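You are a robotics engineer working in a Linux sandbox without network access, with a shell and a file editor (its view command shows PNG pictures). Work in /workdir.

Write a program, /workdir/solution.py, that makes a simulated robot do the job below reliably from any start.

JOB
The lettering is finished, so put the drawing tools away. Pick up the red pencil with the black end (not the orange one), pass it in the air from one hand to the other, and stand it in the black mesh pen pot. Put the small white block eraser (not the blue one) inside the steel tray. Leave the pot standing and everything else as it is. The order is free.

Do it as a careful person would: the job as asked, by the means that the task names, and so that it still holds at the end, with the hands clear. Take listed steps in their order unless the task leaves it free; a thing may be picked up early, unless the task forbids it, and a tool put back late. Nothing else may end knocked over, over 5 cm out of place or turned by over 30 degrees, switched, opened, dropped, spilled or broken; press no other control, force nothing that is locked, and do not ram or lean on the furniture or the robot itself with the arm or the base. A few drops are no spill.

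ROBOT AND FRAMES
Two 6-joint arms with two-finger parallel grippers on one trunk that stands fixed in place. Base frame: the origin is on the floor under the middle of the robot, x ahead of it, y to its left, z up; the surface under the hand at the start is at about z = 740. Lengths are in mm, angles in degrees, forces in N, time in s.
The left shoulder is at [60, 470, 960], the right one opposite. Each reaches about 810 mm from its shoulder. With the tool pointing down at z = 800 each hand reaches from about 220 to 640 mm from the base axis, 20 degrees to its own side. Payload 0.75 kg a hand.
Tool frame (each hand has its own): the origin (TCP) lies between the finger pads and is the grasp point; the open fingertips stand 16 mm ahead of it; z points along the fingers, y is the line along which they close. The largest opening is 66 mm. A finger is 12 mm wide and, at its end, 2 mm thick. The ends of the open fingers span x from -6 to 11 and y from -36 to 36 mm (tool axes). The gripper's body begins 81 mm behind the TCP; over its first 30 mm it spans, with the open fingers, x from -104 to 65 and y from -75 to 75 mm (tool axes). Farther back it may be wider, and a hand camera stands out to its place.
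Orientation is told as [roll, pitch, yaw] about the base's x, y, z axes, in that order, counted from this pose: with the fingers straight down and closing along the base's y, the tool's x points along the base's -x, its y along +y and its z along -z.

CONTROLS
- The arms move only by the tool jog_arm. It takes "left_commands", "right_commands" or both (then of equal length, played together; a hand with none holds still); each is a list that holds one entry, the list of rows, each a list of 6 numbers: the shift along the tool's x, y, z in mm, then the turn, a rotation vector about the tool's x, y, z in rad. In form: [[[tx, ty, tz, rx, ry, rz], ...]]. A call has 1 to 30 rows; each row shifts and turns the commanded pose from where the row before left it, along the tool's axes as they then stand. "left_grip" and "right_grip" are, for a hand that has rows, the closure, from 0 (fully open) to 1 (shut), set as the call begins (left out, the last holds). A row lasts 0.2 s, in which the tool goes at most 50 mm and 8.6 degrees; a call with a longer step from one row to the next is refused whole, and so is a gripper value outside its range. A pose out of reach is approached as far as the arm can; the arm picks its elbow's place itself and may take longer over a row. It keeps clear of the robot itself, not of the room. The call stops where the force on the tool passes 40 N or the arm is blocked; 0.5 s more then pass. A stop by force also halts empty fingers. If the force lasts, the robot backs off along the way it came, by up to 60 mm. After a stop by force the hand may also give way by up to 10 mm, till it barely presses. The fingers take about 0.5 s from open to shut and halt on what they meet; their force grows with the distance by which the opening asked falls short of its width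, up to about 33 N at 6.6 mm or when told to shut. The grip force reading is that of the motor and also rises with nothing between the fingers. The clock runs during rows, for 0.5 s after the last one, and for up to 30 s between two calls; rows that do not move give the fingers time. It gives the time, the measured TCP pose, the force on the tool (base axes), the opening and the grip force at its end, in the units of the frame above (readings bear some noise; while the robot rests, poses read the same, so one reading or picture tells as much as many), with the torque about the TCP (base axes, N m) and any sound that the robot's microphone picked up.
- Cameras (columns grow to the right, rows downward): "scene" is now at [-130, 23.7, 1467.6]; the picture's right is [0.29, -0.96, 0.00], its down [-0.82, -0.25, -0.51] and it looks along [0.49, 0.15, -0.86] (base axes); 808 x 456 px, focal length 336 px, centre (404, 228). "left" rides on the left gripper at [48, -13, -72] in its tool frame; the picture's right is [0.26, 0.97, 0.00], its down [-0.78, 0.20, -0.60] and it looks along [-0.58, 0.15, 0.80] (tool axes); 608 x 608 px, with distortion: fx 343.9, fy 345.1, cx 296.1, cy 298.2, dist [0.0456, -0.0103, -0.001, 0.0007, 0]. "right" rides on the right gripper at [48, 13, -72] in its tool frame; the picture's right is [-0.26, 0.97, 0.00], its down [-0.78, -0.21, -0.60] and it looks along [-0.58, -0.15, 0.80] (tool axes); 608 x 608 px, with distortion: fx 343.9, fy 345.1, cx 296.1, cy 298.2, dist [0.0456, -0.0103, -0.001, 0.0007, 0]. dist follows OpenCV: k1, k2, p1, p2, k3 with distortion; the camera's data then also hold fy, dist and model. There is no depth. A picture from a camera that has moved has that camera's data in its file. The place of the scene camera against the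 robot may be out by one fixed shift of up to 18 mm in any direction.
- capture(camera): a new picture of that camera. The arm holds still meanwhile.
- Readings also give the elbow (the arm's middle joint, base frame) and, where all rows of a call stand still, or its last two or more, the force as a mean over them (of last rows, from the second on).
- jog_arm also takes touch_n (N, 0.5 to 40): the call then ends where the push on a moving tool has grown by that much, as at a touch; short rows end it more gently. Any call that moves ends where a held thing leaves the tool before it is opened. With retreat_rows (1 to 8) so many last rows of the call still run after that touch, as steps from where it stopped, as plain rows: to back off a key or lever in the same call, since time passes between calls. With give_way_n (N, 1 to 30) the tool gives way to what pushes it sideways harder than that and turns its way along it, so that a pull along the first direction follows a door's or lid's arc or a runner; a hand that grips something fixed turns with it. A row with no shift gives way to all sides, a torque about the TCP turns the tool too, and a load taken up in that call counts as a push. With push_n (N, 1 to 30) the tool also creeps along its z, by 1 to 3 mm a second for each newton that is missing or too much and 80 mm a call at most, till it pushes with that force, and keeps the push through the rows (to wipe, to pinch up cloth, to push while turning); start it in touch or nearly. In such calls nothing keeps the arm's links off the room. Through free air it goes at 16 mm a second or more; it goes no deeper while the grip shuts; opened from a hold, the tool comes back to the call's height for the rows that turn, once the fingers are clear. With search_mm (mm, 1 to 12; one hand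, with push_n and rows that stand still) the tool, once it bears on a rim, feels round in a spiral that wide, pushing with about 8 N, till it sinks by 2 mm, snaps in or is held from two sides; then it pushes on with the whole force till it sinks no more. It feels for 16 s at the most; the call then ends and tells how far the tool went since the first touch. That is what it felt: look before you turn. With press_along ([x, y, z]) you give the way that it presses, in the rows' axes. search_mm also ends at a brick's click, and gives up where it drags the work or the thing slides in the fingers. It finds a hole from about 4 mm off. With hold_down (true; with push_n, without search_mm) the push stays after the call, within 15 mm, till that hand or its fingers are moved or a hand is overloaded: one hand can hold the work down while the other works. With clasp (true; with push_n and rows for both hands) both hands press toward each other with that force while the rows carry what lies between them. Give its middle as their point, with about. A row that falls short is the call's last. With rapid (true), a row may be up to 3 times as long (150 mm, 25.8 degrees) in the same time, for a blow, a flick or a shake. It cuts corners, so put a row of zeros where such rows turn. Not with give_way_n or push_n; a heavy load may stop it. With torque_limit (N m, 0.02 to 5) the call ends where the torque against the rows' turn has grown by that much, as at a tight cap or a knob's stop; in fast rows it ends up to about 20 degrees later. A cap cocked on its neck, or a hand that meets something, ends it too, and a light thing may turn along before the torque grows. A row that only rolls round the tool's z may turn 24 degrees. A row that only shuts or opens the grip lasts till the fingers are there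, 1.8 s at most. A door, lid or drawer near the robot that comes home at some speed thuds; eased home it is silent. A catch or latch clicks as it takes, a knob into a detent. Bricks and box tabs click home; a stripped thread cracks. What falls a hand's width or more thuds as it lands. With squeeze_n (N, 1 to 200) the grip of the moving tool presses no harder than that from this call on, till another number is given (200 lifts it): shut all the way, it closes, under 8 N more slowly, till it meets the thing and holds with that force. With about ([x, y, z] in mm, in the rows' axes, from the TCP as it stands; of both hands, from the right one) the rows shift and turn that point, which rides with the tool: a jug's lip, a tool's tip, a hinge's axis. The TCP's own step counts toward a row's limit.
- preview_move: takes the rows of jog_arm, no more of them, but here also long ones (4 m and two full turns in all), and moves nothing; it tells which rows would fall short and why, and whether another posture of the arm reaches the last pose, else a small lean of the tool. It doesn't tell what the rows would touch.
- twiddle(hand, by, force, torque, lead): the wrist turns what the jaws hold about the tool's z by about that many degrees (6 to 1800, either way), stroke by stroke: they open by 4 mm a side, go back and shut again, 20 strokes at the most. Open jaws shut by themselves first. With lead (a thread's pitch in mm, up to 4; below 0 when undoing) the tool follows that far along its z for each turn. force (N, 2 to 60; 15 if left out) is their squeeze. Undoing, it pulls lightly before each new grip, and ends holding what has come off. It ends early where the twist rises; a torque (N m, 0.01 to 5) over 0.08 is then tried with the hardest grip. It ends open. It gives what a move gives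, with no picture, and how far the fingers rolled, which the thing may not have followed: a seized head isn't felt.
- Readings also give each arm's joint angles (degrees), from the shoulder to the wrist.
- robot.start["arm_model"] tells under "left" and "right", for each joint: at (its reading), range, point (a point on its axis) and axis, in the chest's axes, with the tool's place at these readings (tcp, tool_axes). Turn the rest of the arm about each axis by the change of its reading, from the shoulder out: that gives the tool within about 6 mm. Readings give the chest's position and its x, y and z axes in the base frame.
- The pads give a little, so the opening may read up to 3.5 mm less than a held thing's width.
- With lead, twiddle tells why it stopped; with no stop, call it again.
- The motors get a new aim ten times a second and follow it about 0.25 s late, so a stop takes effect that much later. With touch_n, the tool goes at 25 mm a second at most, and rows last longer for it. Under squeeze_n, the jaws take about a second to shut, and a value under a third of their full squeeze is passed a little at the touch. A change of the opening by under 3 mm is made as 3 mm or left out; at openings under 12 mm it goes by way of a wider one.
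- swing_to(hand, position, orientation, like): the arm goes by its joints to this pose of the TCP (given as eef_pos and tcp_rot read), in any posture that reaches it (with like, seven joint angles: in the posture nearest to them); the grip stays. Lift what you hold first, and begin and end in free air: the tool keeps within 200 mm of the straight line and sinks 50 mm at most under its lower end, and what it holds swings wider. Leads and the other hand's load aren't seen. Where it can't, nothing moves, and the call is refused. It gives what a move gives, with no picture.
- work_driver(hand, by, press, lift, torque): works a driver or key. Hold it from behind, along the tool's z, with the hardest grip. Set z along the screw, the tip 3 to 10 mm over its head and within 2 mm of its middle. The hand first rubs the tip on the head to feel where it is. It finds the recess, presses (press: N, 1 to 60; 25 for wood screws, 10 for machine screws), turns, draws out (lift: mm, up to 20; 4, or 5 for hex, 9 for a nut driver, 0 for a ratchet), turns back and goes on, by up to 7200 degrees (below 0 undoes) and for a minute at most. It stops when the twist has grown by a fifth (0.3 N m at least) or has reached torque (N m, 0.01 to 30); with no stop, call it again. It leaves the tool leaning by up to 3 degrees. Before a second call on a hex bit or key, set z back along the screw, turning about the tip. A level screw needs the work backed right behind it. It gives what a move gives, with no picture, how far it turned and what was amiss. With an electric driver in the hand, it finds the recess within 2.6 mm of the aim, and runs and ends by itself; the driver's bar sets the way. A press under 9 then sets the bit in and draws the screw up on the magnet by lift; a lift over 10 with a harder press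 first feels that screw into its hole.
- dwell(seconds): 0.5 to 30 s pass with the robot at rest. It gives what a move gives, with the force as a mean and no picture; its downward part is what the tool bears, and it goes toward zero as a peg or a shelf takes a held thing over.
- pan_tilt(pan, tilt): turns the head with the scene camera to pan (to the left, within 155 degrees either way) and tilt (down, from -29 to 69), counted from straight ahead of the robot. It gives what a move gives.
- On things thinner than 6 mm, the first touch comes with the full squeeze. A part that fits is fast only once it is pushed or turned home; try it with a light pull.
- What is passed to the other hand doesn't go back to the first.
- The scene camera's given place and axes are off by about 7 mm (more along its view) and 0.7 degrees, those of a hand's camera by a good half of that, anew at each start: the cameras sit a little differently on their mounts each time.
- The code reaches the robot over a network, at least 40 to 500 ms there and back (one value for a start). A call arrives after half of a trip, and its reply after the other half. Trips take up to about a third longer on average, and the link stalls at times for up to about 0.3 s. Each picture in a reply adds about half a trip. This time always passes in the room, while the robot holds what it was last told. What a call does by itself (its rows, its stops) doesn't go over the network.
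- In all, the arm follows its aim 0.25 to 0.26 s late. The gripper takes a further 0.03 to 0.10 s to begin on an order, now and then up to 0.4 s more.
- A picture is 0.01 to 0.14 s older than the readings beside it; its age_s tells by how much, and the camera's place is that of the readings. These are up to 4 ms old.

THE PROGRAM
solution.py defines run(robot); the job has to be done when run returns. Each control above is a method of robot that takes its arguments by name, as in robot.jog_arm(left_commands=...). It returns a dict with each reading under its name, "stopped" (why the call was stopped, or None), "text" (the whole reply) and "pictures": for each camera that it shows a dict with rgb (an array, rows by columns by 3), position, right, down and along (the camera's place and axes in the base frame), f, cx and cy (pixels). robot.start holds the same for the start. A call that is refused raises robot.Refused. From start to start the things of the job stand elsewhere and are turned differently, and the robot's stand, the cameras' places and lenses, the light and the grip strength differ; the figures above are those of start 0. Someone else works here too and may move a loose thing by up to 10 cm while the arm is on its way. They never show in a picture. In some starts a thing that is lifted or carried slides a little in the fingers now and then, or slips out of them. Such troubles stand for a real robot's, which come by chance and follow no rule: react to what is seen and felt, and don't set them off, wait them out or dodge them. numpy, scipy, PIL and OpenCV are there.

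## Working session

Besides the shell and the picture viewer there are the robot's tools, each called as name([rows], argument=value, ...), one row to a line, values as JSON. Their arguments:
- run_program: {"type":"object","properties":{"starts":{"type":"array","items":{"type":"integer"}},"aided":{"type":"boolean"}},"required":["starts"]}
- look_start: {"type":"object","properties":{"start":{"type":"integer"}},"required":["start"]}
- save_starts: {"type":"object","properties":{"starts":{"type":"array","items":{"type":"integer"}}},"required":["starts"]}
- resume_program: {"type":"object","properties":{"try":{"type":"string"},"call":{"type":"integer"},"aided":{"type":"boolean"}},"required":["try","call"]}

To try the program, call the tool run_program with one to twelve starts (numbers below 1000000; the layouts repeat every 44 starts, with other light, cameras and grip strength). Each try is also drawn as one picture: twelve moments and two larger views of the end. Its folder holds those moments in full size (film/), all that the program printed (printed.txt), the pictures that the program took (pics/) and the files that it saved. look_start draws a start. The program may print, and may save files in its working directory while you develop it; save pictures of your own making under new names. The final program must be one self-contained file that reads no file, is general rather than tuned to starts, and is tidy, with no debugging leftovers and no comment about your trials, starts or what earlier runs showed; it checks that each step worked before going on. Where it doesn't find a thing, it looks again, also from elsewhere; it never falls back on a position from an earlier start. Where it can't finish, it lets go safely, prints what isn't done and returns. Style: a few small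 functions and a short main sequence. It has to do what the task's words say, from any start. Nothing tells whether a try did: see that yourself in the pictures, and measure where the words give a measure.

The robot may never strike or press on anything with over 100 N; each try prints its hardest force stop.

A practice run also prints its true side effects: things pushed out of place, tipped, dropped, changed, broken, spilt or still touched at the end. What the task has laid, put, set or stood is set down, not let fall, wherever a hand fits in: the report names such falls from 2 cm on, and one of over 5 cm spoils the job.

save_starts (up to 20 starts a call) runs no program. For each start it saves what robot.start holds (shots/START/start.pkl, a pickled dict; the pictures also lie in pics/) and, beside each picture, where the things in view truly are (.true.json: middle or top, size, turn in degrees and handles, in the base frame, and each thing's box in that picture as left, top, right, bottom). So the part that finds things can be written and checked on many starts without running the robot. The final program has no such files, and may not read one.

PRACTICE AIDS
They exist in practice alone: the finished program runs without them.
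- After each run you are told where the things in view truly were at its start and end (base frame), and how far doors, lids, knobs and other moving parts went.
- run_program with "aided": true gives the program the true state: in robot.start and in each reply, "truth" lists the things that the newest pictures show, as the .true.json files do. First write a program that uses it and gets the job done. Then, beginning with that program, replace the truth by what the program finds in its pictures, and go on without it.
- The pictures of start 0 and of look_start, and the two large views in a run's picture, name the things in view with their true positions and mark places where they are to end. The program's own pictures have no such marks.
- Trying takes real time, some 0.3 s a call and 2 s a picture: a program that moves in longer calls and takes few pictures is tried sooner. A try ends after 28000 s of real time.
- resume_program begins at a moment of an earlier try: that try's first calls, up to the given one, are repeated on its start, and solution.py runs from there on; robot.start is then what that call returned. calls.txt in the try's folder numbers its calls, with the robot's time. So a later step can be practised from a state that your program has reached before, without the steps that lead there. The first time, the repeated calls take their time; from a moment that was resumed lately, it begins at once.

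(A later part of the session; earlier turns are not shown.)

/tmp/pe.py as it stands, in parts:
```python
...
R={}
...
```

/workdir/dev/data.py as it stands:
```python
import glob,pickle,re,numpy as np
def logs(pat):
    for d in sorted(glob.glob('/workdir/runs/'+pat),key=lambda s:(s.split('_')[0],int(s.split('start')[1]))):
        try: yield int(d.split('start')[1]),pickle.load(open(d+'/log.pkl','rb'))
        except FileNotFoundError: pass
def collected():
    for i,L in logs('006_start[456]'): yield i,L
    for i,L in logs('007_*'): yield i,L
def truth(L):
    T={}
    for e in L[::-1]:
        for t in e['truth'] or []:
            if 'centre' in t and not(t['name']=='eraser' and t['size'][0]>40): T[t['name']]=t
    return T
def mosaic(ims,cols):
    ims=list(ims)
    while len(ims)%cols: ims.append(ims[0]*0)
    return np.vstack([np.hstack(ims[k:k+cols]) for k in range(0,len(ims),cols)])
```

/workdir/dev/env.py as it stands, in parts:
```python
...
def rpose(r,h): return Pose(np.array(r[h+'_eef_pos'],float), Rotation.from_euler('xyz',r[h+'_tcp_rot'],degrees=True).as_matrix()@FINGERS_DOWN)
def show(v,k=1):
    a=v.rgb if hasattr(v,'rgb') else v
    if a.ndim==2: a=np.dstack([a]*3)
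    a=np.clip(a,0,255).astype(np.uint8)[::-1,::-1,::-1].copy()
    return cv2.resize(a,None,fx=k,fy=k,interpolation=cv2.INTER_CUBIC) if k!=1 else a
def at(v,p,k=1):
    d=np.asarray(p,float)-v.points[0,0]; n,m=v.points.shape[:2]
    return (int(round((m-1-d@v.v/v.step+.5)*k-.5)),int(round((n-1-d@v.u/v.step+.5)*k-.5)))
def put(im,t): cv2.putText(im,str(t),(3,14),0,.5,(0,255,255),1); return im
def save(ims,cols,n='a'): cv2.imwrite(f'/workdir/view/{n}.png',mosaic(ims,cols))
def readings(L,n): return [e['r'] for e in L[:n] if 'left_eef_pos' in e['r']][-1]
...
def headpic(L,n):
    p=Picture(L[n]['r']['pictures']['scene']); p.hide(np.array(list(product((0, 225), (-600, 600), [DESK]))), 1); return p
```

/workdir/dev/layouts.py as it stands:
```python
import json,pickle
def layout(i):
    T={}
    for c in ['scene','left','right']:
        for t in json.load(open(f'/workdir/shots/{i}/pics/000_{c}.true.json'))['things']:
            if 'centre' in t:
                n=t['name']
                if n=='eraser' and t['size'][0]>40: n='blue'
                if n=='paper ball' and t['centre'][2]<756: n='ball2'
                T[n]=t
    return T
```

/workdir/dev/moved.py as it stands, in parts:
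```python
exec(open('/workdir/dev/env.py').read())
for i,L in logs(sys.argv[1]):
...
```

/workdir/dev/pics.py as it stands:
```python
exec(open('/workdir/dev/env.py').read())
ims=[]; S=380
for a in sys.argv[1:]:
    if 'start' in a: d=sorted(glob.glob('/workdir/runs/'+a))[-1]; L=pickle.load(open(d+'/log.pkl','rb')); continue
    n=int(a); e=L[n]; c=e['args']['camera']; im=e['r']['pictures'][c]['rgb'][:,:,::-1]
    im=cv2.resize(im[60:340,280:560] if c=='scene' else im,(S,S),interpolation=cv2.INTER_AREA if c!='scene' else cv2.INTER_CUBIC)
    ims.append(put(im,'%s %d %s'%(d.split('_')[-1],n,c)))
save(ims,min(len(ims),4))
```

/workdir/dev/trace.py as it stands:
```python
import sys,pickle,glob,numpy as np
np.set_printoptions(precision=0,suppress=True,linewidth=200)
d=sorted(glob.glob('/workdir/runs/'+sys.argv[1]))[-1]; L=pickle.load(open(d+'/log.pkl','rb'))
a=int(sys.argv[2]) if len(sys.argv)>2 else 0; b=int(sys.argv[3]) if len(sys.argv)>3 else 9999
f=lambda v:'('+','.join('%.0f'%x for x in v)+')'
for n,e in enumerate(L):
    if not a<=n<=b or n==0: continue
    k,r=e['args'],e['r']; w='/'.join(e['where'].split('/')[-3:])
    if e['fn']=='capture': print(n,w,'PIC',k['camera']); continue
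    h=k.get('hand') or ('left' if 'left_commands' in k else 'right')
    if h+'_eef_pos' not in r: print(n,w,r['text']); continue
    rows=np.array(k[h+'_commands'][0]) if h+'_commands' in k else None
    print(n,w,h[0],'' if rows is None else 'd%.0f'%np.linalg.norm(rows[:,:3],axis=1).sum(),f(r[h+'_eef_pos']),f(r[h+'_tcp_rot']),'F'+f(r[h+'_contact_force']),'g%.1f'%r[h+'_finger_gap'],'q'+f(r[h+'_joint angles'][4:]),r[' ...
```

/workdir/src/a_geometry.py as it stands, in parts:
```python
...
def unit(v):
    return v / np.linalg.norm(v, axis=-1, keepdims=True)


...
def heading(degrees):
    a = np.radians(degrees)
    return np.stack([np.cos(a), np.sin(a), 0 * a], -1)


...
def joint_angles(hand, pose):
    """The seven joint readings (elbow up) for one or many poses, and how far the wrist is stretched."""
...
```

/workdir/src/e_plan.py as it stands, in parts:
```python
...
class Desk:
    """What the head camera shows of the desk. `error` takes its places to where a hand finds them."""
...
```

```bash
cd /workdir && python3 dev/sum.py '017_*'
```

```text
1000 20 z758; l18.0; l0.0; 31 z760; 32 STEEL TRAY [-6. -8.  0.]; 53 z761; l17.9; 62 z765; 85 z760; 86 HB PENCIL [6. 0. 0.]; r4.9; 87 STOP stopped in row 1 (right hand): the held thing left the tool; the commanded pose is now the; 108 z759; r0.0; 131 z758; 132 STOP stopped in row 1 (right hand): the force on the tool passed its limit at 40 N (the reading; r0.0; 153 z759; r6.1; r0.0; 186 z758; r7.1; l7.1; l5.4; l0.0; aim; 252 z761; l1.0; 254 STEEL TRAY [-6. -1.  0.]; 277 STEEL TRAY [9. 2. 0.]; 279 z760; 280 STEEL TRAY [5. 1. 0.]; l0.3; 281 STEEL TRAY [-6. -1.  0.]; 304 STEEL TRAY [10. -1.  0.]; 306 z761; 307 STEEL TRAY [ 4. -1.  0.]; l0.5; 308 STEEL TRAY [-6.  1.  0.]; 332 z756; l5.3; aim; aim; 347 z883; 350 PEN POT [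 6. -8.  0.]
1001 19 z756; r28.3; 26 z760; 47 z756; l17.5; l0.0; 58 z760; 59 STEEL TRAY [5. 8. 0.]; 79 z756; l17.1; 88 z760; 89 STEEL TRAY [2. 3. 0.]; 111 z757; r6.6; r0.0; 139 z757; r6.6; l4.5; l0.0; aim; 197 z756; l6.6; aim; aim; 214 z876
1002 19 z756; r18.2; 22 REF; 32 REF; 42 z798; 53 z797; 64 z798; 75 z798; 81 STOP stopped in row 7 (right hand): the held thing left the tool; the commanded pose is now the; 102 z760; l18.4; l0.0; 112 z761; 113 STEEL TRAY [-5. -6.  0.]; 136 z763; r41.6; 144 BINDER CLIP [-43.  63.   0.]; 147 BINDER CLIP [ 43. -63.   0.]; 161 z762; r0.0; 218 BINDER CLIP [-43.  63.   0.]; 226 z757; r6.9; r0.0; 255 z756; r6.9; l6.9; l6.4; l3.7; l0.0; aim; 325 z758; l6.9; 327 STEEL TRAY [-2.  3.  0.]; aim; aim; 343 z887
1003 20 z757; l17.5; l0.0; 31 z761; 32 STEEL TRAY [-6. -7.  0.]; 53 z760; l17.5; 62 z765; 85 z758; r6.8; r0.0; 115 z757; r6.8; l4.6; l0.0; aim; 178 z757; l6.8; aim; aim; 193 z901
```

View /workdir/runs/017_start1002/film.png

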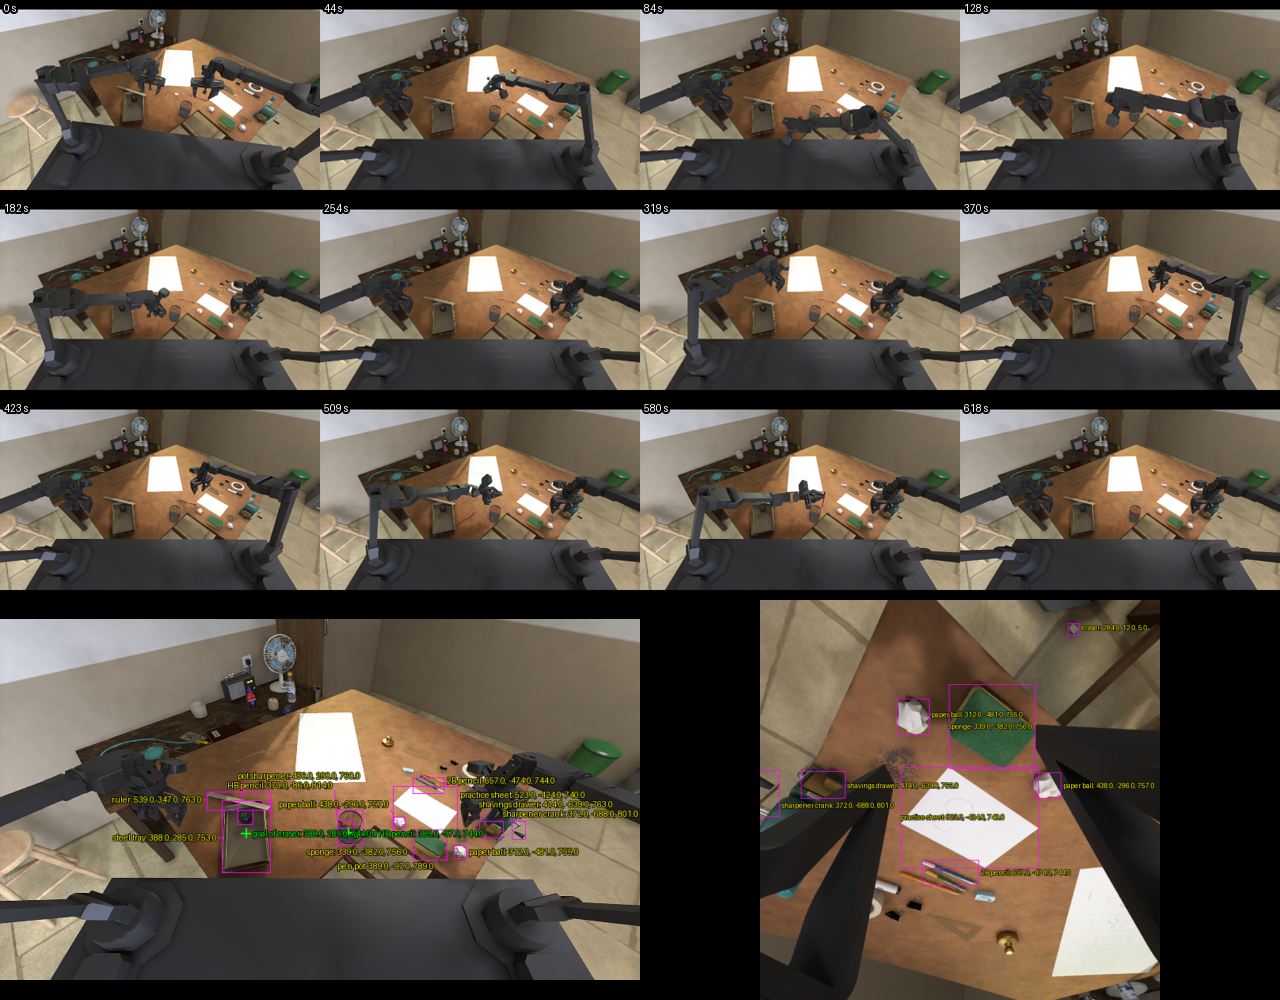

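```bash
cd /workdir && python3 dev/trace.py 017_start1002 19 58 | cut -c1-200; cat > /tmp/v.py <<'EOF'
exec(open('/workdir/dev/env.py').read())
ims=[]
for i,L in logs('017_*'):
    n=[n for n,e in enumerate(L) if e['fn']=='capture' and 'survey' in e['where']][0]
    d=Desk(headpic(L,n)); im=show(d.view)
    for x in range(200,800,100):
        for y in range(-500,501,100): cv2.circle(im,at(d.view,[x,y,744]),2 if y else 3,(255,0,0) if x!=300 else (0,0,255),-1)
    ims.append(put(im,i))
save(ims,2)
EOF
python3 /tmp/v.py
```

```text
19 fetch/pick_up/touch_down r d0 (558,-35,756) (6,33,-108) F(-10,-6,10) g25.3 q(23,35,132) 
20 fetch/pick_up/grip r d0 (557,-34,756) (6,32,-108) F(-23,-16,9) g18.2 q(23,36,132) 
21 rise/move/jog r d190 (539,-50,908) (4,30,-109) F(-3,-1,-9) g17.9 q(16,53,141) 
22 lay_down/travel/swing REFUSED it found no way there; nothing moved
23 swing/move/jog r d270 (489,-33,923) (2,31,-130) F(14,12,-3) g17.9 q(1,43,175) 
24 swing/move/jog r d215 (488,-33,924) (2,31,-130) F(19,18,-1) g17.9 q(1,43,175) 
25 swing/move/jog r d214 (486,-34,924) (1,31,-130) F(20,19,-1) g17.9 q(1,43,175) 
26 swing/move/jog r d213 (486,-34,924) (1,31,-130) F(18,19,0) g17.9 q(1,43,175) 
27 reach/move/jog r d254 (485,-34,922) (1,31,-131) F(20,19,-2) g17.9 q(2,43,176) 
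28 reach/move/jog r d252 (484,-35,921) (0,31,-131) F(19,19,-1) g17.9 q(2,42,176) 
29 reach/move/jog r d250 (482,-34,920) (-0,31,-132) F(19,18,-1) g17.9 q(2,42,176) 
30 reach/move/jog r d248 (481,-34,918) (-0,32,-132) F(18,20,0) g17.7 q(3,41,176) 
31 rise/move/jog r d122 (479,-38,1035) (-1,31,-131) F(-3,-2,-10) g17.7 q(3,62,176) 
32 park/travel/swing REFUSED it found no way there; nothing moved
33 swing/move/jog r d434 (278,-414,986) (2,-1,9) F(12,4,5) g17.7 q(2,75,3) 
34 attempt/<lambda>/survey r  (277,-415,985) (2,-1,9) F(10,4,3) g17.7 q(2,75,3) 
35 <lambda>/survey/head_picture PIC scene
36 lay_down/travel/swing r  (283,24,937) (-4,27,156) F(-6,-25,-2) g17.7 q(-27,84,-78) 
37 reach/move/jog r d153 (286,37,799) (-7,27,155) F(1,2,4) g17.7 q(-31,66,-68) 
38 reach/move/jog r d16 (286,37,799) (-7,27,155) F(0,0,4) g17.7 q(-31,66,-68) 
39 reach/move/jog r d16 (286,37,799) (-7,27,156) F(1,0,5) g17.7 q(-31,66,-68) 
40 reach/move/jog r d15 (286,37,798) (-7,27,155) F(0,-2,6) g17.7 q(-31,66,-68) 
41 g/set_down/touch_down r d0 (286,37,798) (-7,27,156) F(0,4,6) g17.7 q(-31,66,-68) 
42 g/set_down/touch_down r d0 (286,37,798) (-7,27,156) F(1,3,8) g17.7 q(-31,66,-68) 
43 rise/move/jog r d246 (275,-6,1012) (-4,28,157) F(0,-3,-8) g17.7 q(-28,91,-82) 
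44 park/travel/swing r  (281,-419,976) (-0,1,11) F(14,4,5) g17.7 q(-0,75,2) 
45 attempt/<lambda>/survey r  (280,-419,976) (-0,1,11) F(14,6,4) g17.7 q(-0,75,2) 
46 <lambda>/survey/head_picture PIC scene
47 lay_down/travel/swing r  (283,25,937) (-4,27,155) F(-6,-25,-3) g17.7 q(-27,84,-78) 
48 reach/move/jog r d153 (285,36,798) (-7,27,155) F(2,6,6) g17.7 q(-31,65,-68) 
49 reach/move/jog r d15 (285,36,798) (-7,27,155) F(4,9,6) g17.7 q(-31,65,-68) 
50 reach/move/jog r d14 (285,36,797) (-7,27,155) F(2,8,6) g17.7 q(-31,65,-68) 
51 reach/move/jog r d14 (285,36,797) (-7,27,155) F(2,8,5) g17.7 q(-31,65,-68) 
52 g/set_down/touch_down r d0 (285,36,797) (-7,27,155) F(2,7,6) g17.7 q(-31,65,-68) 
53 g/set_down/touch_down r d0 (285,36,797) (-7,27,155) F(1,6,6) g17.7 q(-31,65,-68) 
54 rise/move/jog r d246 (274,-4,1015) (-4,27,156) F(0,-2,-9) g17.7 q(-28,91,-82) 
55 park/travel/swing r  (281,-419,976) (0,1,10) F(14,4,6) g17.7 q(0,75,2) 
56 attempt/<lambda>/survey r  (280,-420,975) (0,1,10) F(13,4,4) g17.7 q(0,75,2) 
57 <lambda>/survey/head_picture PIC scene
58 lay_down/travel/swing r  (283,25,937) (-4,27,155) F(-7,-25,-2) g17.7 q(-27,84,-78) 
```

View /workdir/view/a.png

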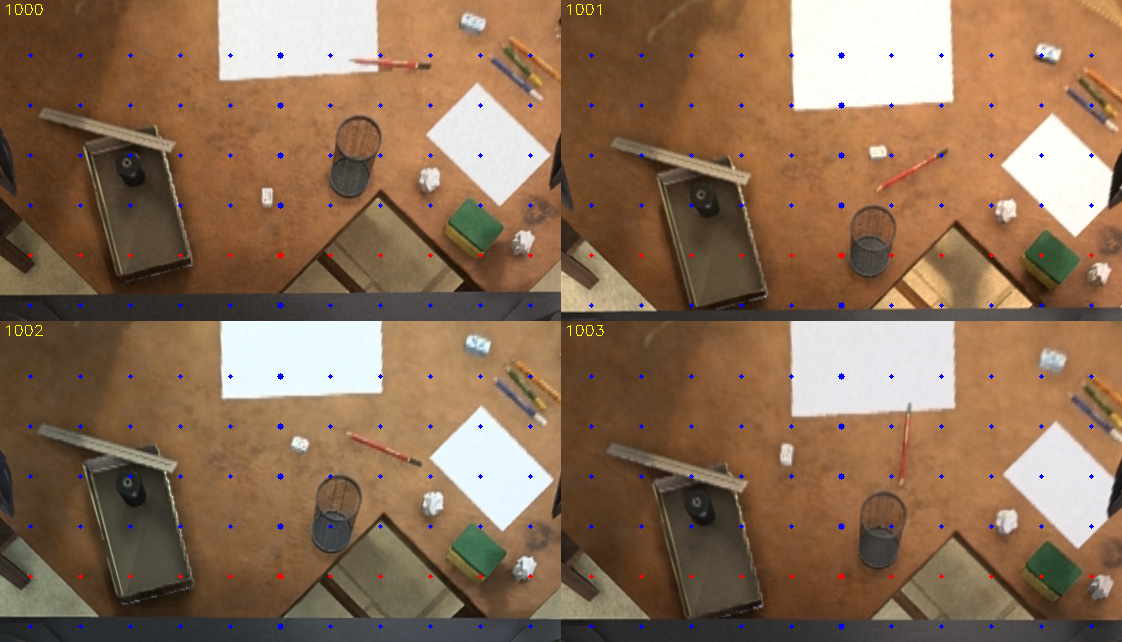

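```bash
cd /workdir && python3 - <<'EOF'
import pickle
L=pickle.load(open('runs/017_start1002/log.pkl','rb'))
for n in (38,22): print(n,L[n]['args'] if n==22 else '',L[n]['r']['text'][:900],'\n')
print(L[38]['r']['right_joint angles'], L[38]['r']['right_elbow'])
print([(j['range']) for j in L[0]['r']['arm_model']['right']['joints']] if 'joints' in L[0]['r']['arm_model']['right'] else L[0]['r']['arm_model']['right'])
EOF
python3 dev/trace.py 017_start1000 68 156 | cut -c1-150 | grep -v "survey\|park/\|match_cam"
```

```text
38  time: 67.1
left_eef_pos: [278.6, 420.1, 976.3]
left_tcp_rot: [0.1, 0.7, -10.0]
left_contact_force: [2.5, 0.0, -0.6]
left_torque: [-0.01, -0.02, 0.0]
left_finger_gap: 66.0
left_grip_force: 0.0
left_joint angles: [12.9, -22.8, 0.0, 129.0, 0.0, 74.5, 2.9]
left_elbow: [-0.0, 484.0, 1259.9]
right_eef_pos: [286.5, 37.1, 798.9]
right_tcp_rot: [-6.6, 27.0, 155.4]
right_contact_force: [0.1, 0.5, 4.3]
right_torque: [-0.36, 0.11, -0.23]
right_finger_gap: 17.7
right_grip_force: 23.4
right_joint angles: [75.6, 50.6, 0.0, 64.8, -30.7, 65.8, -68.4]
right_elbow: [127.0, -209.0, 1104.1]
right hand out of reach, approached as far as the arm can: row 1 (row 1: the arm would meet the robot's body; short by 16.0 mm and 1.0 degrees)
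right joints allow a turn about the tool's z of: [240.0, -100.0]
chest position: [0.1, -0.1, 959.9]
chest axes: [[1.0, 0.0, 0.0], [0.0, 1.0, 0.0], [0.0, 0.0, 1.0]]
head pan, tilt: 

22 {'hand': 'right', 'position': [284.05463525876496, 29.18790488570074, 945.0], 'orientation': [np.float64(-5.999999999999995), np.float64(26.999999999999996), 155.29756977222874], 'like': [75.55417296459004, 39.343691044512084, 0.0, 56.78421273034935, -27.78129690656756, 83.2851108901448, -78.01647658688083]} REFUSED it found no way there; nothing moved 

[75.6, 50.6, 0.0, 64.8, -30.7, 65.8, -68.4] [127.0, -209.0, 1104.1]
{'at': [50.99, 12.02, 0.0, 83.16, 0.03, 85.48, 50.84], 'range': [[-175.0, 175.0], [-104.0, 70.0], [0.0, 0.0], [2.0, 178.0], [-175.0, 175.0], [-105.0, 126.0], [-175.0, 175.0]], 'point': [[60.0, -470.0, -48.1], [60.0, -470.0, 0.0], [60.0, -470.0, 0.0], [136.0, -376.2, 281.0], [261.4, -221.4, 263.0], [324.0, -144.0, 253.9], [323.2, -144.9, 149.2]], 'axis': [[0.0, 0.0, 1.0], [-0.777, 0.6295, 0.0], [0.0, 0.0, 0.0], [-0.777, 0.6295, 0.0], [0.6269, 0.7739, -0.0903], [-0.777, 0.6295, 0.0006], [-0.0077, -0.0086, -0.9999]], 'slides': [False, False, False, False, False, False, False], 'tcp': [322.6, -145.8, 54.2], 'tool_axes': [[-1.0, -0.0017, 0.0069], [-0.0018, 1.0, -0.0086], [-0.0069, -0.0086, -0.9999]]}
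71 look_over/travel/swing r  (535,-275,938) (0,1,22) F(-23,-10,-5) g66.0 q(0,84,0) 
72 fetch/look_over/look PIC right
74 pick_up/travel/swing r  (651,-261,934) (1,-34,53) F(-24,-5,-1) g66.0 q(27,58,-51) 
75 fetch/pick_up/grip r d0 (652,-261,934) (1,-35,53) F(-16,-5,0) g40.0 q(27,57,-52) 
76 reach/move/jog r d134 (670,-258,801) (0,-36,54) F(-24,-5,4) g40.0 q(34,44,-62) 
77 pick_up/steer/look PIC right
78 reach/move/jog r d23 (684,-258,781) (-0,-36,54) F(-27,-5,6) g40.0 q(35,44,-63) 
79 pick_up/steer/look PIC right
80 reach/move/jog r d4 (684,-259,779) (-0,-36,54) F(-25,-4,6) g40.0 q(34,44,-62) 
81 fetch/pick_up/touch_down r d0 (685,-260,760) (-0,-36,54) F(-17,-5,8) g40.3 q(36,42,-64) 
82 fetch/pick_up/touch_down r d0 (686,-260,760) (-0,-36,54) F(-18,-4,10) g40.5 q(36,42,-64) 
83 fetch/pick_up/grip r d0 (685,-259,760) (0,-37,54) F(-13,-4,9) g18.0 q(36,42,-64) 
84 fetch/pick_up/touch_down r d0 (686,-259,760) (-0,-37,54) F(-25,-5,12) g18.0 q(36,42,-64) 
85 fetch/pick_up/touch_down r d0 (686,-259,760) (-0,-37,54) F(-12,-2,10) g18.0 q(36,42,-64) 
86 fetch/pick_up/grip r d0 (689,-258,764) (-1,-37,54) F(-12,-3,13) g4.9 q(37,42,-65) 
87 rise/move/jog r d181 (686,-258,767) (0,-36,53) F(4,0,-0) g0.0 q(35,44,-62) stopped in row 1 (right hand): the held thing left the tool; the command
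89 rise/move/jog r d215 (655,-265,960) (2,-35,53) F(-5,0,-9) g26.0 q(27,62,-49) 
94 look_over/travel/swing r  (523,-283,938) (0,1,22) F(-22,-10,-5) g66.0 q(0,82,0) 
95 fetch/look_over/look PIC right
97 pick_up/travel/swing r  (659,-262,934) (1,-34,48) F(-25,-4,-2) g66.0 q(24,55,-44) 
98 fetch/pick_up/grip r d0 (661,-262,934) (1,-35,48) F(-25,-6,-3) g40.0 q(24,55,-44) 
99 reach/move/jog r d133 (676,-257,803) (-0,-36,48) F(-6,-1,4) g40.0 q(32,39,-56) 
100 pick_up/steer/look PIC right
101 reach/move/jog r d24 (682,-262,779) (0,-36,48) F(-24,-5,6) g40.0 q(33,39,-56) 
102 pick_up/steer/look PIC right
103 reach/move/jog r d3 (686,-262,779) (-0,-36,48) F(-28,-4,6) g40.0 q(33,39,-56) 
104 fetch/pick_up/touch_down r d0 (688,-263,760) (0,-36,48) F(-26,-5,11) g40.3 q(34,38,-58) 
105 fetch/pick_up/touch_down r d0 (688,-263,760) (-0,-36,48) F(-18,-4,10) g40.3 q(34,38,-58) 
106 fetch/pick_up/grip r d0 (688,-261,759) (0,-36,48) F(-25,-4,11) g17.9 q(34,38,-58) 
107 fetch/pick_up/touch_down r d0 (688,-261,760) (-0,-36,48) F(-20,-4,12) g17.9 q(34,38,-58) 
108 fetch/pick_up/touch_down r d0 (689,-261,759) (-0,-37,48) F(-19,-4,10) g17.9 q(34,38,-58) 
109 fetch/pick_up/grip r d0 (693,-260,767) (-1,-38,48) F(-1,-0,9) g0.0 q(34,37,-58) 
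111 rise/move/jog r d215 (665,-268,937) (2,-34,47) F(-3,-1,-10) g26.0 q(24,57,-44) 
112 rise/move/jog r d43 (665,-268,981) (-1,-37,48) F(-3,-1,-9) g26.0 q(24,57,-43) 
117 look_over/travel/swing r  (531,-283,938) (-0,1,21) F(-22,-10,-5) g66.0 q(-0,83,0) 
118 fetch/look_over/look PIC right
120 pick_up/travel/swing r  (655,-262,934) (0,-30,38) F(-25,-6,-1) g66.0 q(14,55,-27) 
121 fetch/pick_up/grip r d0 (657,-263,935) (1,-31,38) F(-13,-3,1) g40.0 q(15,54,-28) 
122 reach/move/jog r d129 (675,-259,807) (0,-32,38) F(-24,-4,4) g40.0 q(19,40,-34) 
123 pick_up/steer/look PIC right
124 reach/move/jog r d26 (682,-262,782) (-0,-32,38) F(-24,-5,6) g40.0 q(19,38,-35) 
125 pick_up/steer/look PIC right
126 reach/move/jog r d4 (685,-262,779) (-0,-32,38) F(-25,-6,5) g40.0 q(20,38,-36) 
127 fetch/pick_up/touch_down r d0 (688,-262,759) (-0,-32,38) F(-18,-4,8) g40.3 q(21,36,-37) 
128 fetch/pick_up/touch_down r d0 (688,-262,759) (-0,-33,38) F(-8,-2,10) g40.1 q(21,36,-37) 
129 fetch/pick_up/grip r d0 (688,-260,758) (-0,-33,38) F(-13,-3,9) g17.9 q(21,36,-37) 
130 fetch/pick_up/touch_down r d0 (688,-260,758) (-0,-33,38) F(-13,-3,10) g17.7 q(21,36,-37) 
131 fetch/pick_up/touch_down r d0 (689,-260,758) (-0,-33,38) F(-7,-2,10) g17.7 q(21,36,-37) 
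132 fetch/pick_up/grip r d0 (691,-258,766) (-1,-34,38) F(-12,-2,3) g0.0 q(21,36,-37) stopped in row 1 (right hand): the force on the tool passed its l
134 rise/move/jog r d216 (655,-268,953) (0,-31,38) F(-4,-0,-9) g26.0 q(15,56,-29) 
139 look_over/travel/swing r  (532,-286,938) (-0,1,21) F(-23,-9,-5) g66.0 q(-0,83,0) 
140 fetch/look_over/look PIC right
142 pick_up/travel/swing r  (652,-263,934) (1,-30,43) F(-26,-5,-2) g66.0 q(17,56,-35) 
143 fetch/pick_up/grip r d0 (652,-263,934) (1,-31,43) F(-19,-4,-1) g37.1 q(18,56,-35) 
144 reach/move/jog r d129 (673,-259,808) (-0,-32,43) F(-14,-4,4) g37.1 q(23,41,-42) 
145 pick_up/steer/look PIC right
146 reach/move/jog r d27 (681,-263,782) (0,-32,43) F(-27,-6,4) g37.1 q(24,41,-44) 
147 pick_up/steer/look PIC right
148 reach/move/jog r d4 (681,-263,780) (0,-32,43) F(-12,-2,6) g37.1 q(24,40,-44) 
149 fetch/pick_up/touch_down r d0 (682,-263,759) (0,-32,43) F(-22,-5,9) g37.2 q(25,39,-46) 
150 fetch/pick_up/touch_down r d0 (684,-263,759) (0,-32,43) F(-21,-6,11) g37.2 q(25,39,-46) 
151 fetch/pick_up/grip r d0 (685,-262,759) (-0,-33,44) F(4,2,6) g14.5 q(25,38,-46) 
152 fetch/pick_up/touch_down r d0 (686,-262,759) (-0,-33,43) F(2,2,8) g14.8 q(26,38,-46) 
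153 fetch/pick_up/touch_down r d0 (686,-262,759) (-0,-33,43) F(1,-0,9) g14.8 q(26,38,-46) 
154 fetch/pick_up/grip r d0 (686,-261,759) (-1,-33,44) F(-4,-1,7) g6.1 q(26,38,-47) 
155 rise/move/jog r d187 (663,-268,908) (1,-30,43) F(-4,-1,-9) g6.1 q(19,55,-37) 
156 <lambda>/_drop/grip r d0 (663,-268,909) (1,-30,42) F(-4,0,-8) g22.3 q(19,55,-36) 
```

```bash
cd /workdir && python3 dev/pics.py 017_start1000 72 79 102 125 147 && python3 - <<'EOF'
import pickle,numpy as np
L=pickle.load(open('runs/017_start1000/log.pkl','rb'))
for n in list(range(79,88))+list(range(102,110))+list(range(125,133))+list(range(147,156)):
    t=[t for t in L[n]['r'].get('truth') or [] if t['name']=='HB pencil' and 'centre' in t]
    if t: print(n,L[n]['where'].split('/')[-1],t[0]['centre'],t[0].get('yaw'),t[0].get('tilt'),L[n]['r'].get('right_finger_gap'))
EOF
```

```text
79 look [689.0, -221.0, 744.0] -95.0 0 None
80 jog [689.0, -221.0, 744.0] -95.0 0 40.0
81 touch_down [689.0, -221.0, 744.0] -95.0 0 40.3
82 touch_down [689.0, -221.0, 744.0] -95.0 0 40.5
83 grip [689.0, -221.0, 744.0] -95.0 0 18.0
84 touch_down [689.0, -221.0, 744.0] -95.0 0 18.0
85 touch_down [689.0, -221.0, 744.0] -95.0 0 18.0
86 grip [695.0, -221.0, 744.0] -101.0 3 4.9
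87 jog [694.0, -221.0, 744.0] -101.0 5 0.0
102 look [695.0, -222.0, 744.0] -101.0 0 None
103 jog [695.0, -222.0, 744.0] -101.0 0 40.0
104 touch_down [695.0, -222.0, 744.0] -101.0 0 40.3
105 touch_down [695.0, -222.0, 744.0] -101.0 0 40.3
106 grip [695.0, -222.0, 744.0] -101.0 0 17.9
107 touch_down [695.0, -222.0, 744.0] -101.0 0 17.9
108 touch_down [695.0, -222.0, 744.0] -101.0 0 17.9
109 grip [703.0, -223.0, 744.0] -107.0 30 0.0
125 look [703.0, -225.0, 744.0] -112.0 120 None
126 jog [703.0, -225.0, 744.0] -112.0 120 40.0
127 touch_down [703.0, -225.0, 744.0] -112.0 120 40.3
128 touch_down [703.0, -225.0, 744.0] -112.0 120 40.1
129 grip [702.0, -224.0, 744.0] -112.0 120 17.9
130 touch_down [702.0, -224.0, 744.0] -112.0 120 17.7
131 touch_down [702.0, -224.0, 744.0] -112.0 120 17.7
132 grip [707.0, -226.0, 744.0] -117.0 140 0.0
147 look [704.0, -226.0, 744.0] -122.0 180 None
148 jog [704.0, -226.0, 744.0] -122.0 180 37.1
149 touch_down [704.0, -226.0, 744.0] -122.0 180 37.2
150 touch_down [704.0, -226.0, 744.0] -122.0 180 37.2
151 grip [704.0, -226.0, 744.0] -123.0 180 14.5
152 touch_down [704.0, -226.0, 744.0] -123.0 180 14.8
153 touch_down [704.0, -226.0, 744.0] -123.0 180 14.8
154 grip [712.0, -231.0, 744.0] -135.0 148 6.1
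155 jog [690.0, -239.0, 892.0] -136.0 149 6.1
```

View /workdir/view/a.png

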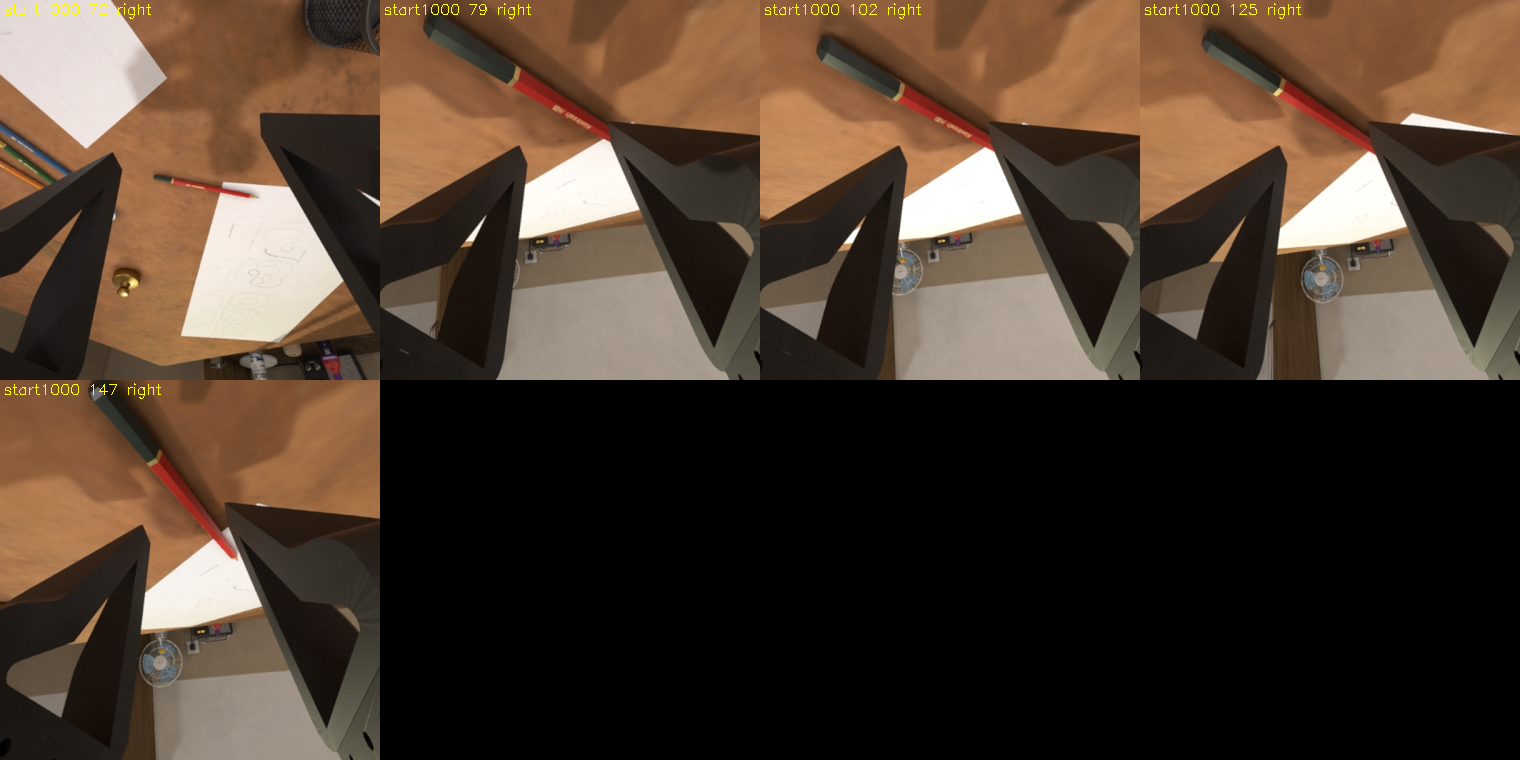

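```bash
cd /workdir && cat > dev/askew.py <<'EOF'
exec(open('/workdir/dev/env.py').read())
rows=[]
for pat in sys.argv[1:]:
  for i,L in logs(pat):
    T={}
    if i%44<32: T={k:t for k,t in layout(i%44).items()}
    for n,e in enumerate(L):
        for h in('left','right'):
            if e['args'].get(h+'_grip')==1 and ('pick' in e['where'] or 'grasp' in e['where']):
                k='HB pencil' if 'pencil' in e['where'] else 'eraser'
                if k not in T: continue
                p=rpose(readings(L,n),h); q=rpose(e['r'],h)
                yaw=T[k].get('yaw'); a=heading(yaw)
                ask=np.degrees(np.arcsin(abs(unit(p.R[:,1]*[1,1,0])@a)))
                if k=='eraser': ask=min(ask,90-ask)
                rows.append((k[:6],int(ask),int(np.degrees(np.arcsin(-p.R[2,0]))),int(np.degrees(np.arcsin(p.R[2,1]))),int(joint_angles(h,p)[1]),round(e['r'][h+'_finger_gap'],1),round(q.p[2]-p.p[2]),i))
        for t in e['r'].get('truth') or []:
            if 'centre' in t and not(t['name']=='eraser' and t['size'][0]>40): T[t['name']]=t
print('kind askew pitch roll stretch gap rise start')
for r in sorted(rows):
    if r[1]>=10: print(*r)
print(len(rows))
EOF
python3 dev/askew.py '011_*' '012_*' '013_*' '016_*' '017_*'
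```

```text
kind askew pitch roll stretch gap rise start
HB pen 10 13 1 542 6.7 0 1
HB pen 13 33 0 562 6.1 0 1000
HB pen 15 30 0 554 7.1 0 1000
HB pen 17 35 1 550 6.2 1 27
HB pen 18 -8 0 383 0.5 0 1000
HB pen 19 36 3 546 6.5 2 30
HB pen 21 20 -3 560 6.2 3 54
HB pen 21 33 0 552 7.8 0 57
HB pen 23 27 10 559 6.4 0 19
HB pen 25 32 3 564 6.1 3 19
HB pen 26 24 -4 549 7.0 0 52
HB pen 30 32 0 562 0.0 8 1000
HB pen 30 36 0 563 0.0 8 1000
HB pen 31 32 6 546 7.8 1 30
HB pen 31 36 0 568 4.9 4 1000
eraser 10 36 0 568 27.9 -1 1
eraser 13 12 7 551 17.5 1 2
eraser 13 16 -5 553 18.0 0 58
eraser 14 28 4 520 17.9 0 62
eraser 14 36 6 552 28.4 -2 6
eraser 15 24 5 553 18.2 0 52
eraser 15 40 0 570 15.2 0 5
eraser 34 33 -5 562 17.4 0 57
eraser 40 46 4 576 0.0 -1 1002
eraser 40 47 5 573 41.6 0 1002
96
```

```bash
cd /workdir && python3 dev/trace.py 017_start1002 116 205 | cut -c1-130 | grep "PIC\|swing\|grip" | grep -v "park/" | head -60; python3 dev/trace.py 017_start1000 228 256 | cut -c1-130
```

```text
118 <lambda>/survey/head_picture PIC scene
119 look_over/travel/swing r  (566,-411,938) (-0,1,7) F(-27,-2,-5) g66.0 q(-0,84,0) 
120 fetch/look_over/look PIC right
121 fetch/match_cameras/head_picture PIC scene
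122 pick_up/travel/swing r  (740,-394,932) (5,-42,-8) F(-25,-5,-1) g66.0 q(-9,38,19) 
123 fetch/pick_up/grip r d0 (742,-394,933) (5,-43,-8) F(-29,-4,-1) g58.0 q(-10,38,20) 
125 pick_up/steer/look PIC right
127 pick_up/steer/look PIC right
134 fetch/pick_up/grip r d0 (772,-403,763) (8,-47,-10) F(2,1,5) g41.9 q(-15,18,26) 
137 fetch/pick_up/grip r d0 (775,-403,763) (8,-48,-11) F(-18,-3,14) g41.6 q(-16,17,27) 
143 <lambda>/survey/head_picture PIC scene
144 look_over/travel/swing r  (570,-416,938) (0,1,6) F(-25,-2,-6) g65.5 q(0,84,0) 
145 fetch/look_over/look PIC right
146 fetch/match_cameras/head_picture PIC scene
147 pick_up/travel/swing r  (743,-407,932) (5,-42,-9) F(-28,-4,-1) g65.5 q(-8,39,17) 
148 fetch/pick_up/grip r d0 (745,-406,934) (5,-43,-9) F(-5,-0,3) g57.5 q(-9,38,18) 
150 pick_up/steer/look PIC right
152 pick_up/steer/look PIC right
159 fetch/pick_up/grip r d0 (774,-415,764) (7,-46,-10) F(-12,-0,8) g35.6 q(-12,20,22) 
162 fetch/pick_up/grip r d0 (777,-410,762) (7,-47,-9) F(-15,-1,10) g0.0 q(-13,19,23) 
169 <lambda>/survey/head_picture PIC scene
170 look_over/travel/swing r  (374,-341,942) (0,1,22) F(-12,-7,-1) g66.0 q(0,68,0) 
171 fetch/look_over/look PIC right
174 look_over/travel/swing l  (298,168,940) (0,1,-52) F(-7,11,-2) g66.0 q(-0,70,0) 
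175 sightings/look_over/look PIC left
178 look_over/travel/swing l  (462,175,938) (0,1,-36) F(-18,13,-4) g66.0 q(0,82,0) 
179 sightings/look_over/look PIC left
182 look_over/travel/swing r  (298,-169,941) (0,1,51) F(-10,-12,-2) g66.0 q(0,70,0) 
183 sightings/look_over/look PIC right
186 look_over/travel/swing r  (462,-175,939) (0,1,36) F(-19,-14,-5) g66.0 q(0,81,0) 
187 sightings/look_over/look PIC right
190 look_over/travel/swing l  (278,344,943) (0,1,-30) F(-6,4,0) g66.0 q(0,67,0) 
191 sightings/look_over/look PIC left
194 look_over/travel/swing l  (481,328,939) (-0,1,-18) F(-16,6,-3) g66.0 q(0,75,0) 
195 sightings/look_over/look PIC left
198 look_over/travel/swing l  (462,400,940) (0,1,-10) F(-14,1,-1) g66.0 q(-0,72,0) 
199 fetch/look_over/look PIC left
200 fetch/match_cameras/head_picture PIC scene
201 pick_up/travel/swing l  (538,333,938) (0,9,-6) F(-24,7,-5) g66.0 q(1,94,10) 
202 fetch/pick_up/grip l d0 (539,332,938) (0,9,-6) F(-9,4,-0) g58.0 q(1,94,10) 
204 pick_up/steer/look PIC left
228 travel/move/jog l d303 (537,200,1160) (-169,-85,138) F(14,-8,2) g66.0 q(-2,-27,3) 
229 park/travel/swing l  (363,296,939) (-0,-0,-30) F(-2,2,2) g66.0 q(0,67,-0) 
230 park/travel/swing l  (282,419,975) (0,1,-10) F(12,-4,2) g66.0 q(0,74,2) 
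231 attempt/<lambda>/survey r  (280,-420,976) (0,1,10) F(6,2,-1) g66.0 q(0,75,3) 
232 <lambda>/survey/head_picture PIC scene
233 look_over/travel/swing r  (387,-193,940) (0,1,40) F(-13,-11,-2) g66.0 q(0,74,0) 
234 pencil_in_pot/look_over/look PIC right
235 rise/move/jog r d40 (389,-191,965) (0,3,40) F(-0,-2,-10) g66.0 q(0,81,0) 
236 park/travel/swing r  (281,-420,976) (-0,1,10) F(11,3,4) g66.0 q(-0,75,3) 
237 look_over/travel/swing l  (344,260,941) (0,1,-36) F(-11,8,-2) g66.0 q(-0,69,0) 
238 fetch/look_over/look PIC left
239 fetch/match_cameras/head_picture PIC scene
240 pick_up/travel/swing l  (391,237,940) (1,-4,106) F(-13,10,-4) g66.0 q(-2,75,143) 
241 fetch/pick_up/grip l d0 (392,237,940) (1,-4,106) F(-10,7,-3) g34.0 q(-2,75,143) 
242 reach/move/jog l d119 (399,234,826) (-0,-4,107) F(2,-3,6) g34.0 q(-3,56,144) 
243 pick_up/steer/look PIC left
244 reach/move/jog l d48 (377,231,783) (-0,-4,107) F(3,-2,5) g34.0 q(-3,48,147) 
245 pick_up/steer/look PIC left
246 reach/move/jog l d7 (378,232,776) (0,-4,106) F(-12,8,3) g34.0 q(-3,48,147) 
247 reach/move/jog l d7 (383,230,780) (0,-4,106) F(-12,9,3) g34.0 q(-3,49,146) 
248 fetch/pick_up/touch_down l d0 (384,229,761) (0,-4,106) F(-7,5,10) g33.7 q(-3,46,146) 
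249 fetch/pick_up/touch_down l d0 (385,229,761) (0,-4,106) F(-9,6,8) g33.7 q(-3,46,146) 
250 fetch/pick_up/grip l d0 (386,228,761) (0,-4,107) F(-8,5,9) g12.1 q(-3,46,146) 
251 fetch/pick_up/touch_down l d0 (386,228,761) (-0,-4,106) F(-4,3,10) g12.1 q(-3,46,147) 
252 fetch/pick_up/touch_down l d0 (386,228,761) (-0,-4,106) F(-4,4,11) g12.1 q(-3,46,147) 
253 fetch/pick_up/grip l d0 (386,228,761) (-0,-4,106) F(1,-2,12) g1.0 q(-3,46,147) 
254 park/let_go/grip l d0 (389,229,761) (-1,-4,107) F(-1,2,9) g26.9 q(-4,46,147) 
255 rise/move/jog l d219 (387,230,958) (1,-6,106) F(-1,0,-8) g27.0 q(-3,80,145) 
256 park/park/grip l d0 (387,230,960) (1,-6,106) F(-0,-0,-9) g66.0 q(-2,81,144) 
```

```bash
cd /workdir && python3 dev/pics.py 017_start1002 120 127 171 199 017_start1000 232 238 243 245
```

```text
(no output)
```

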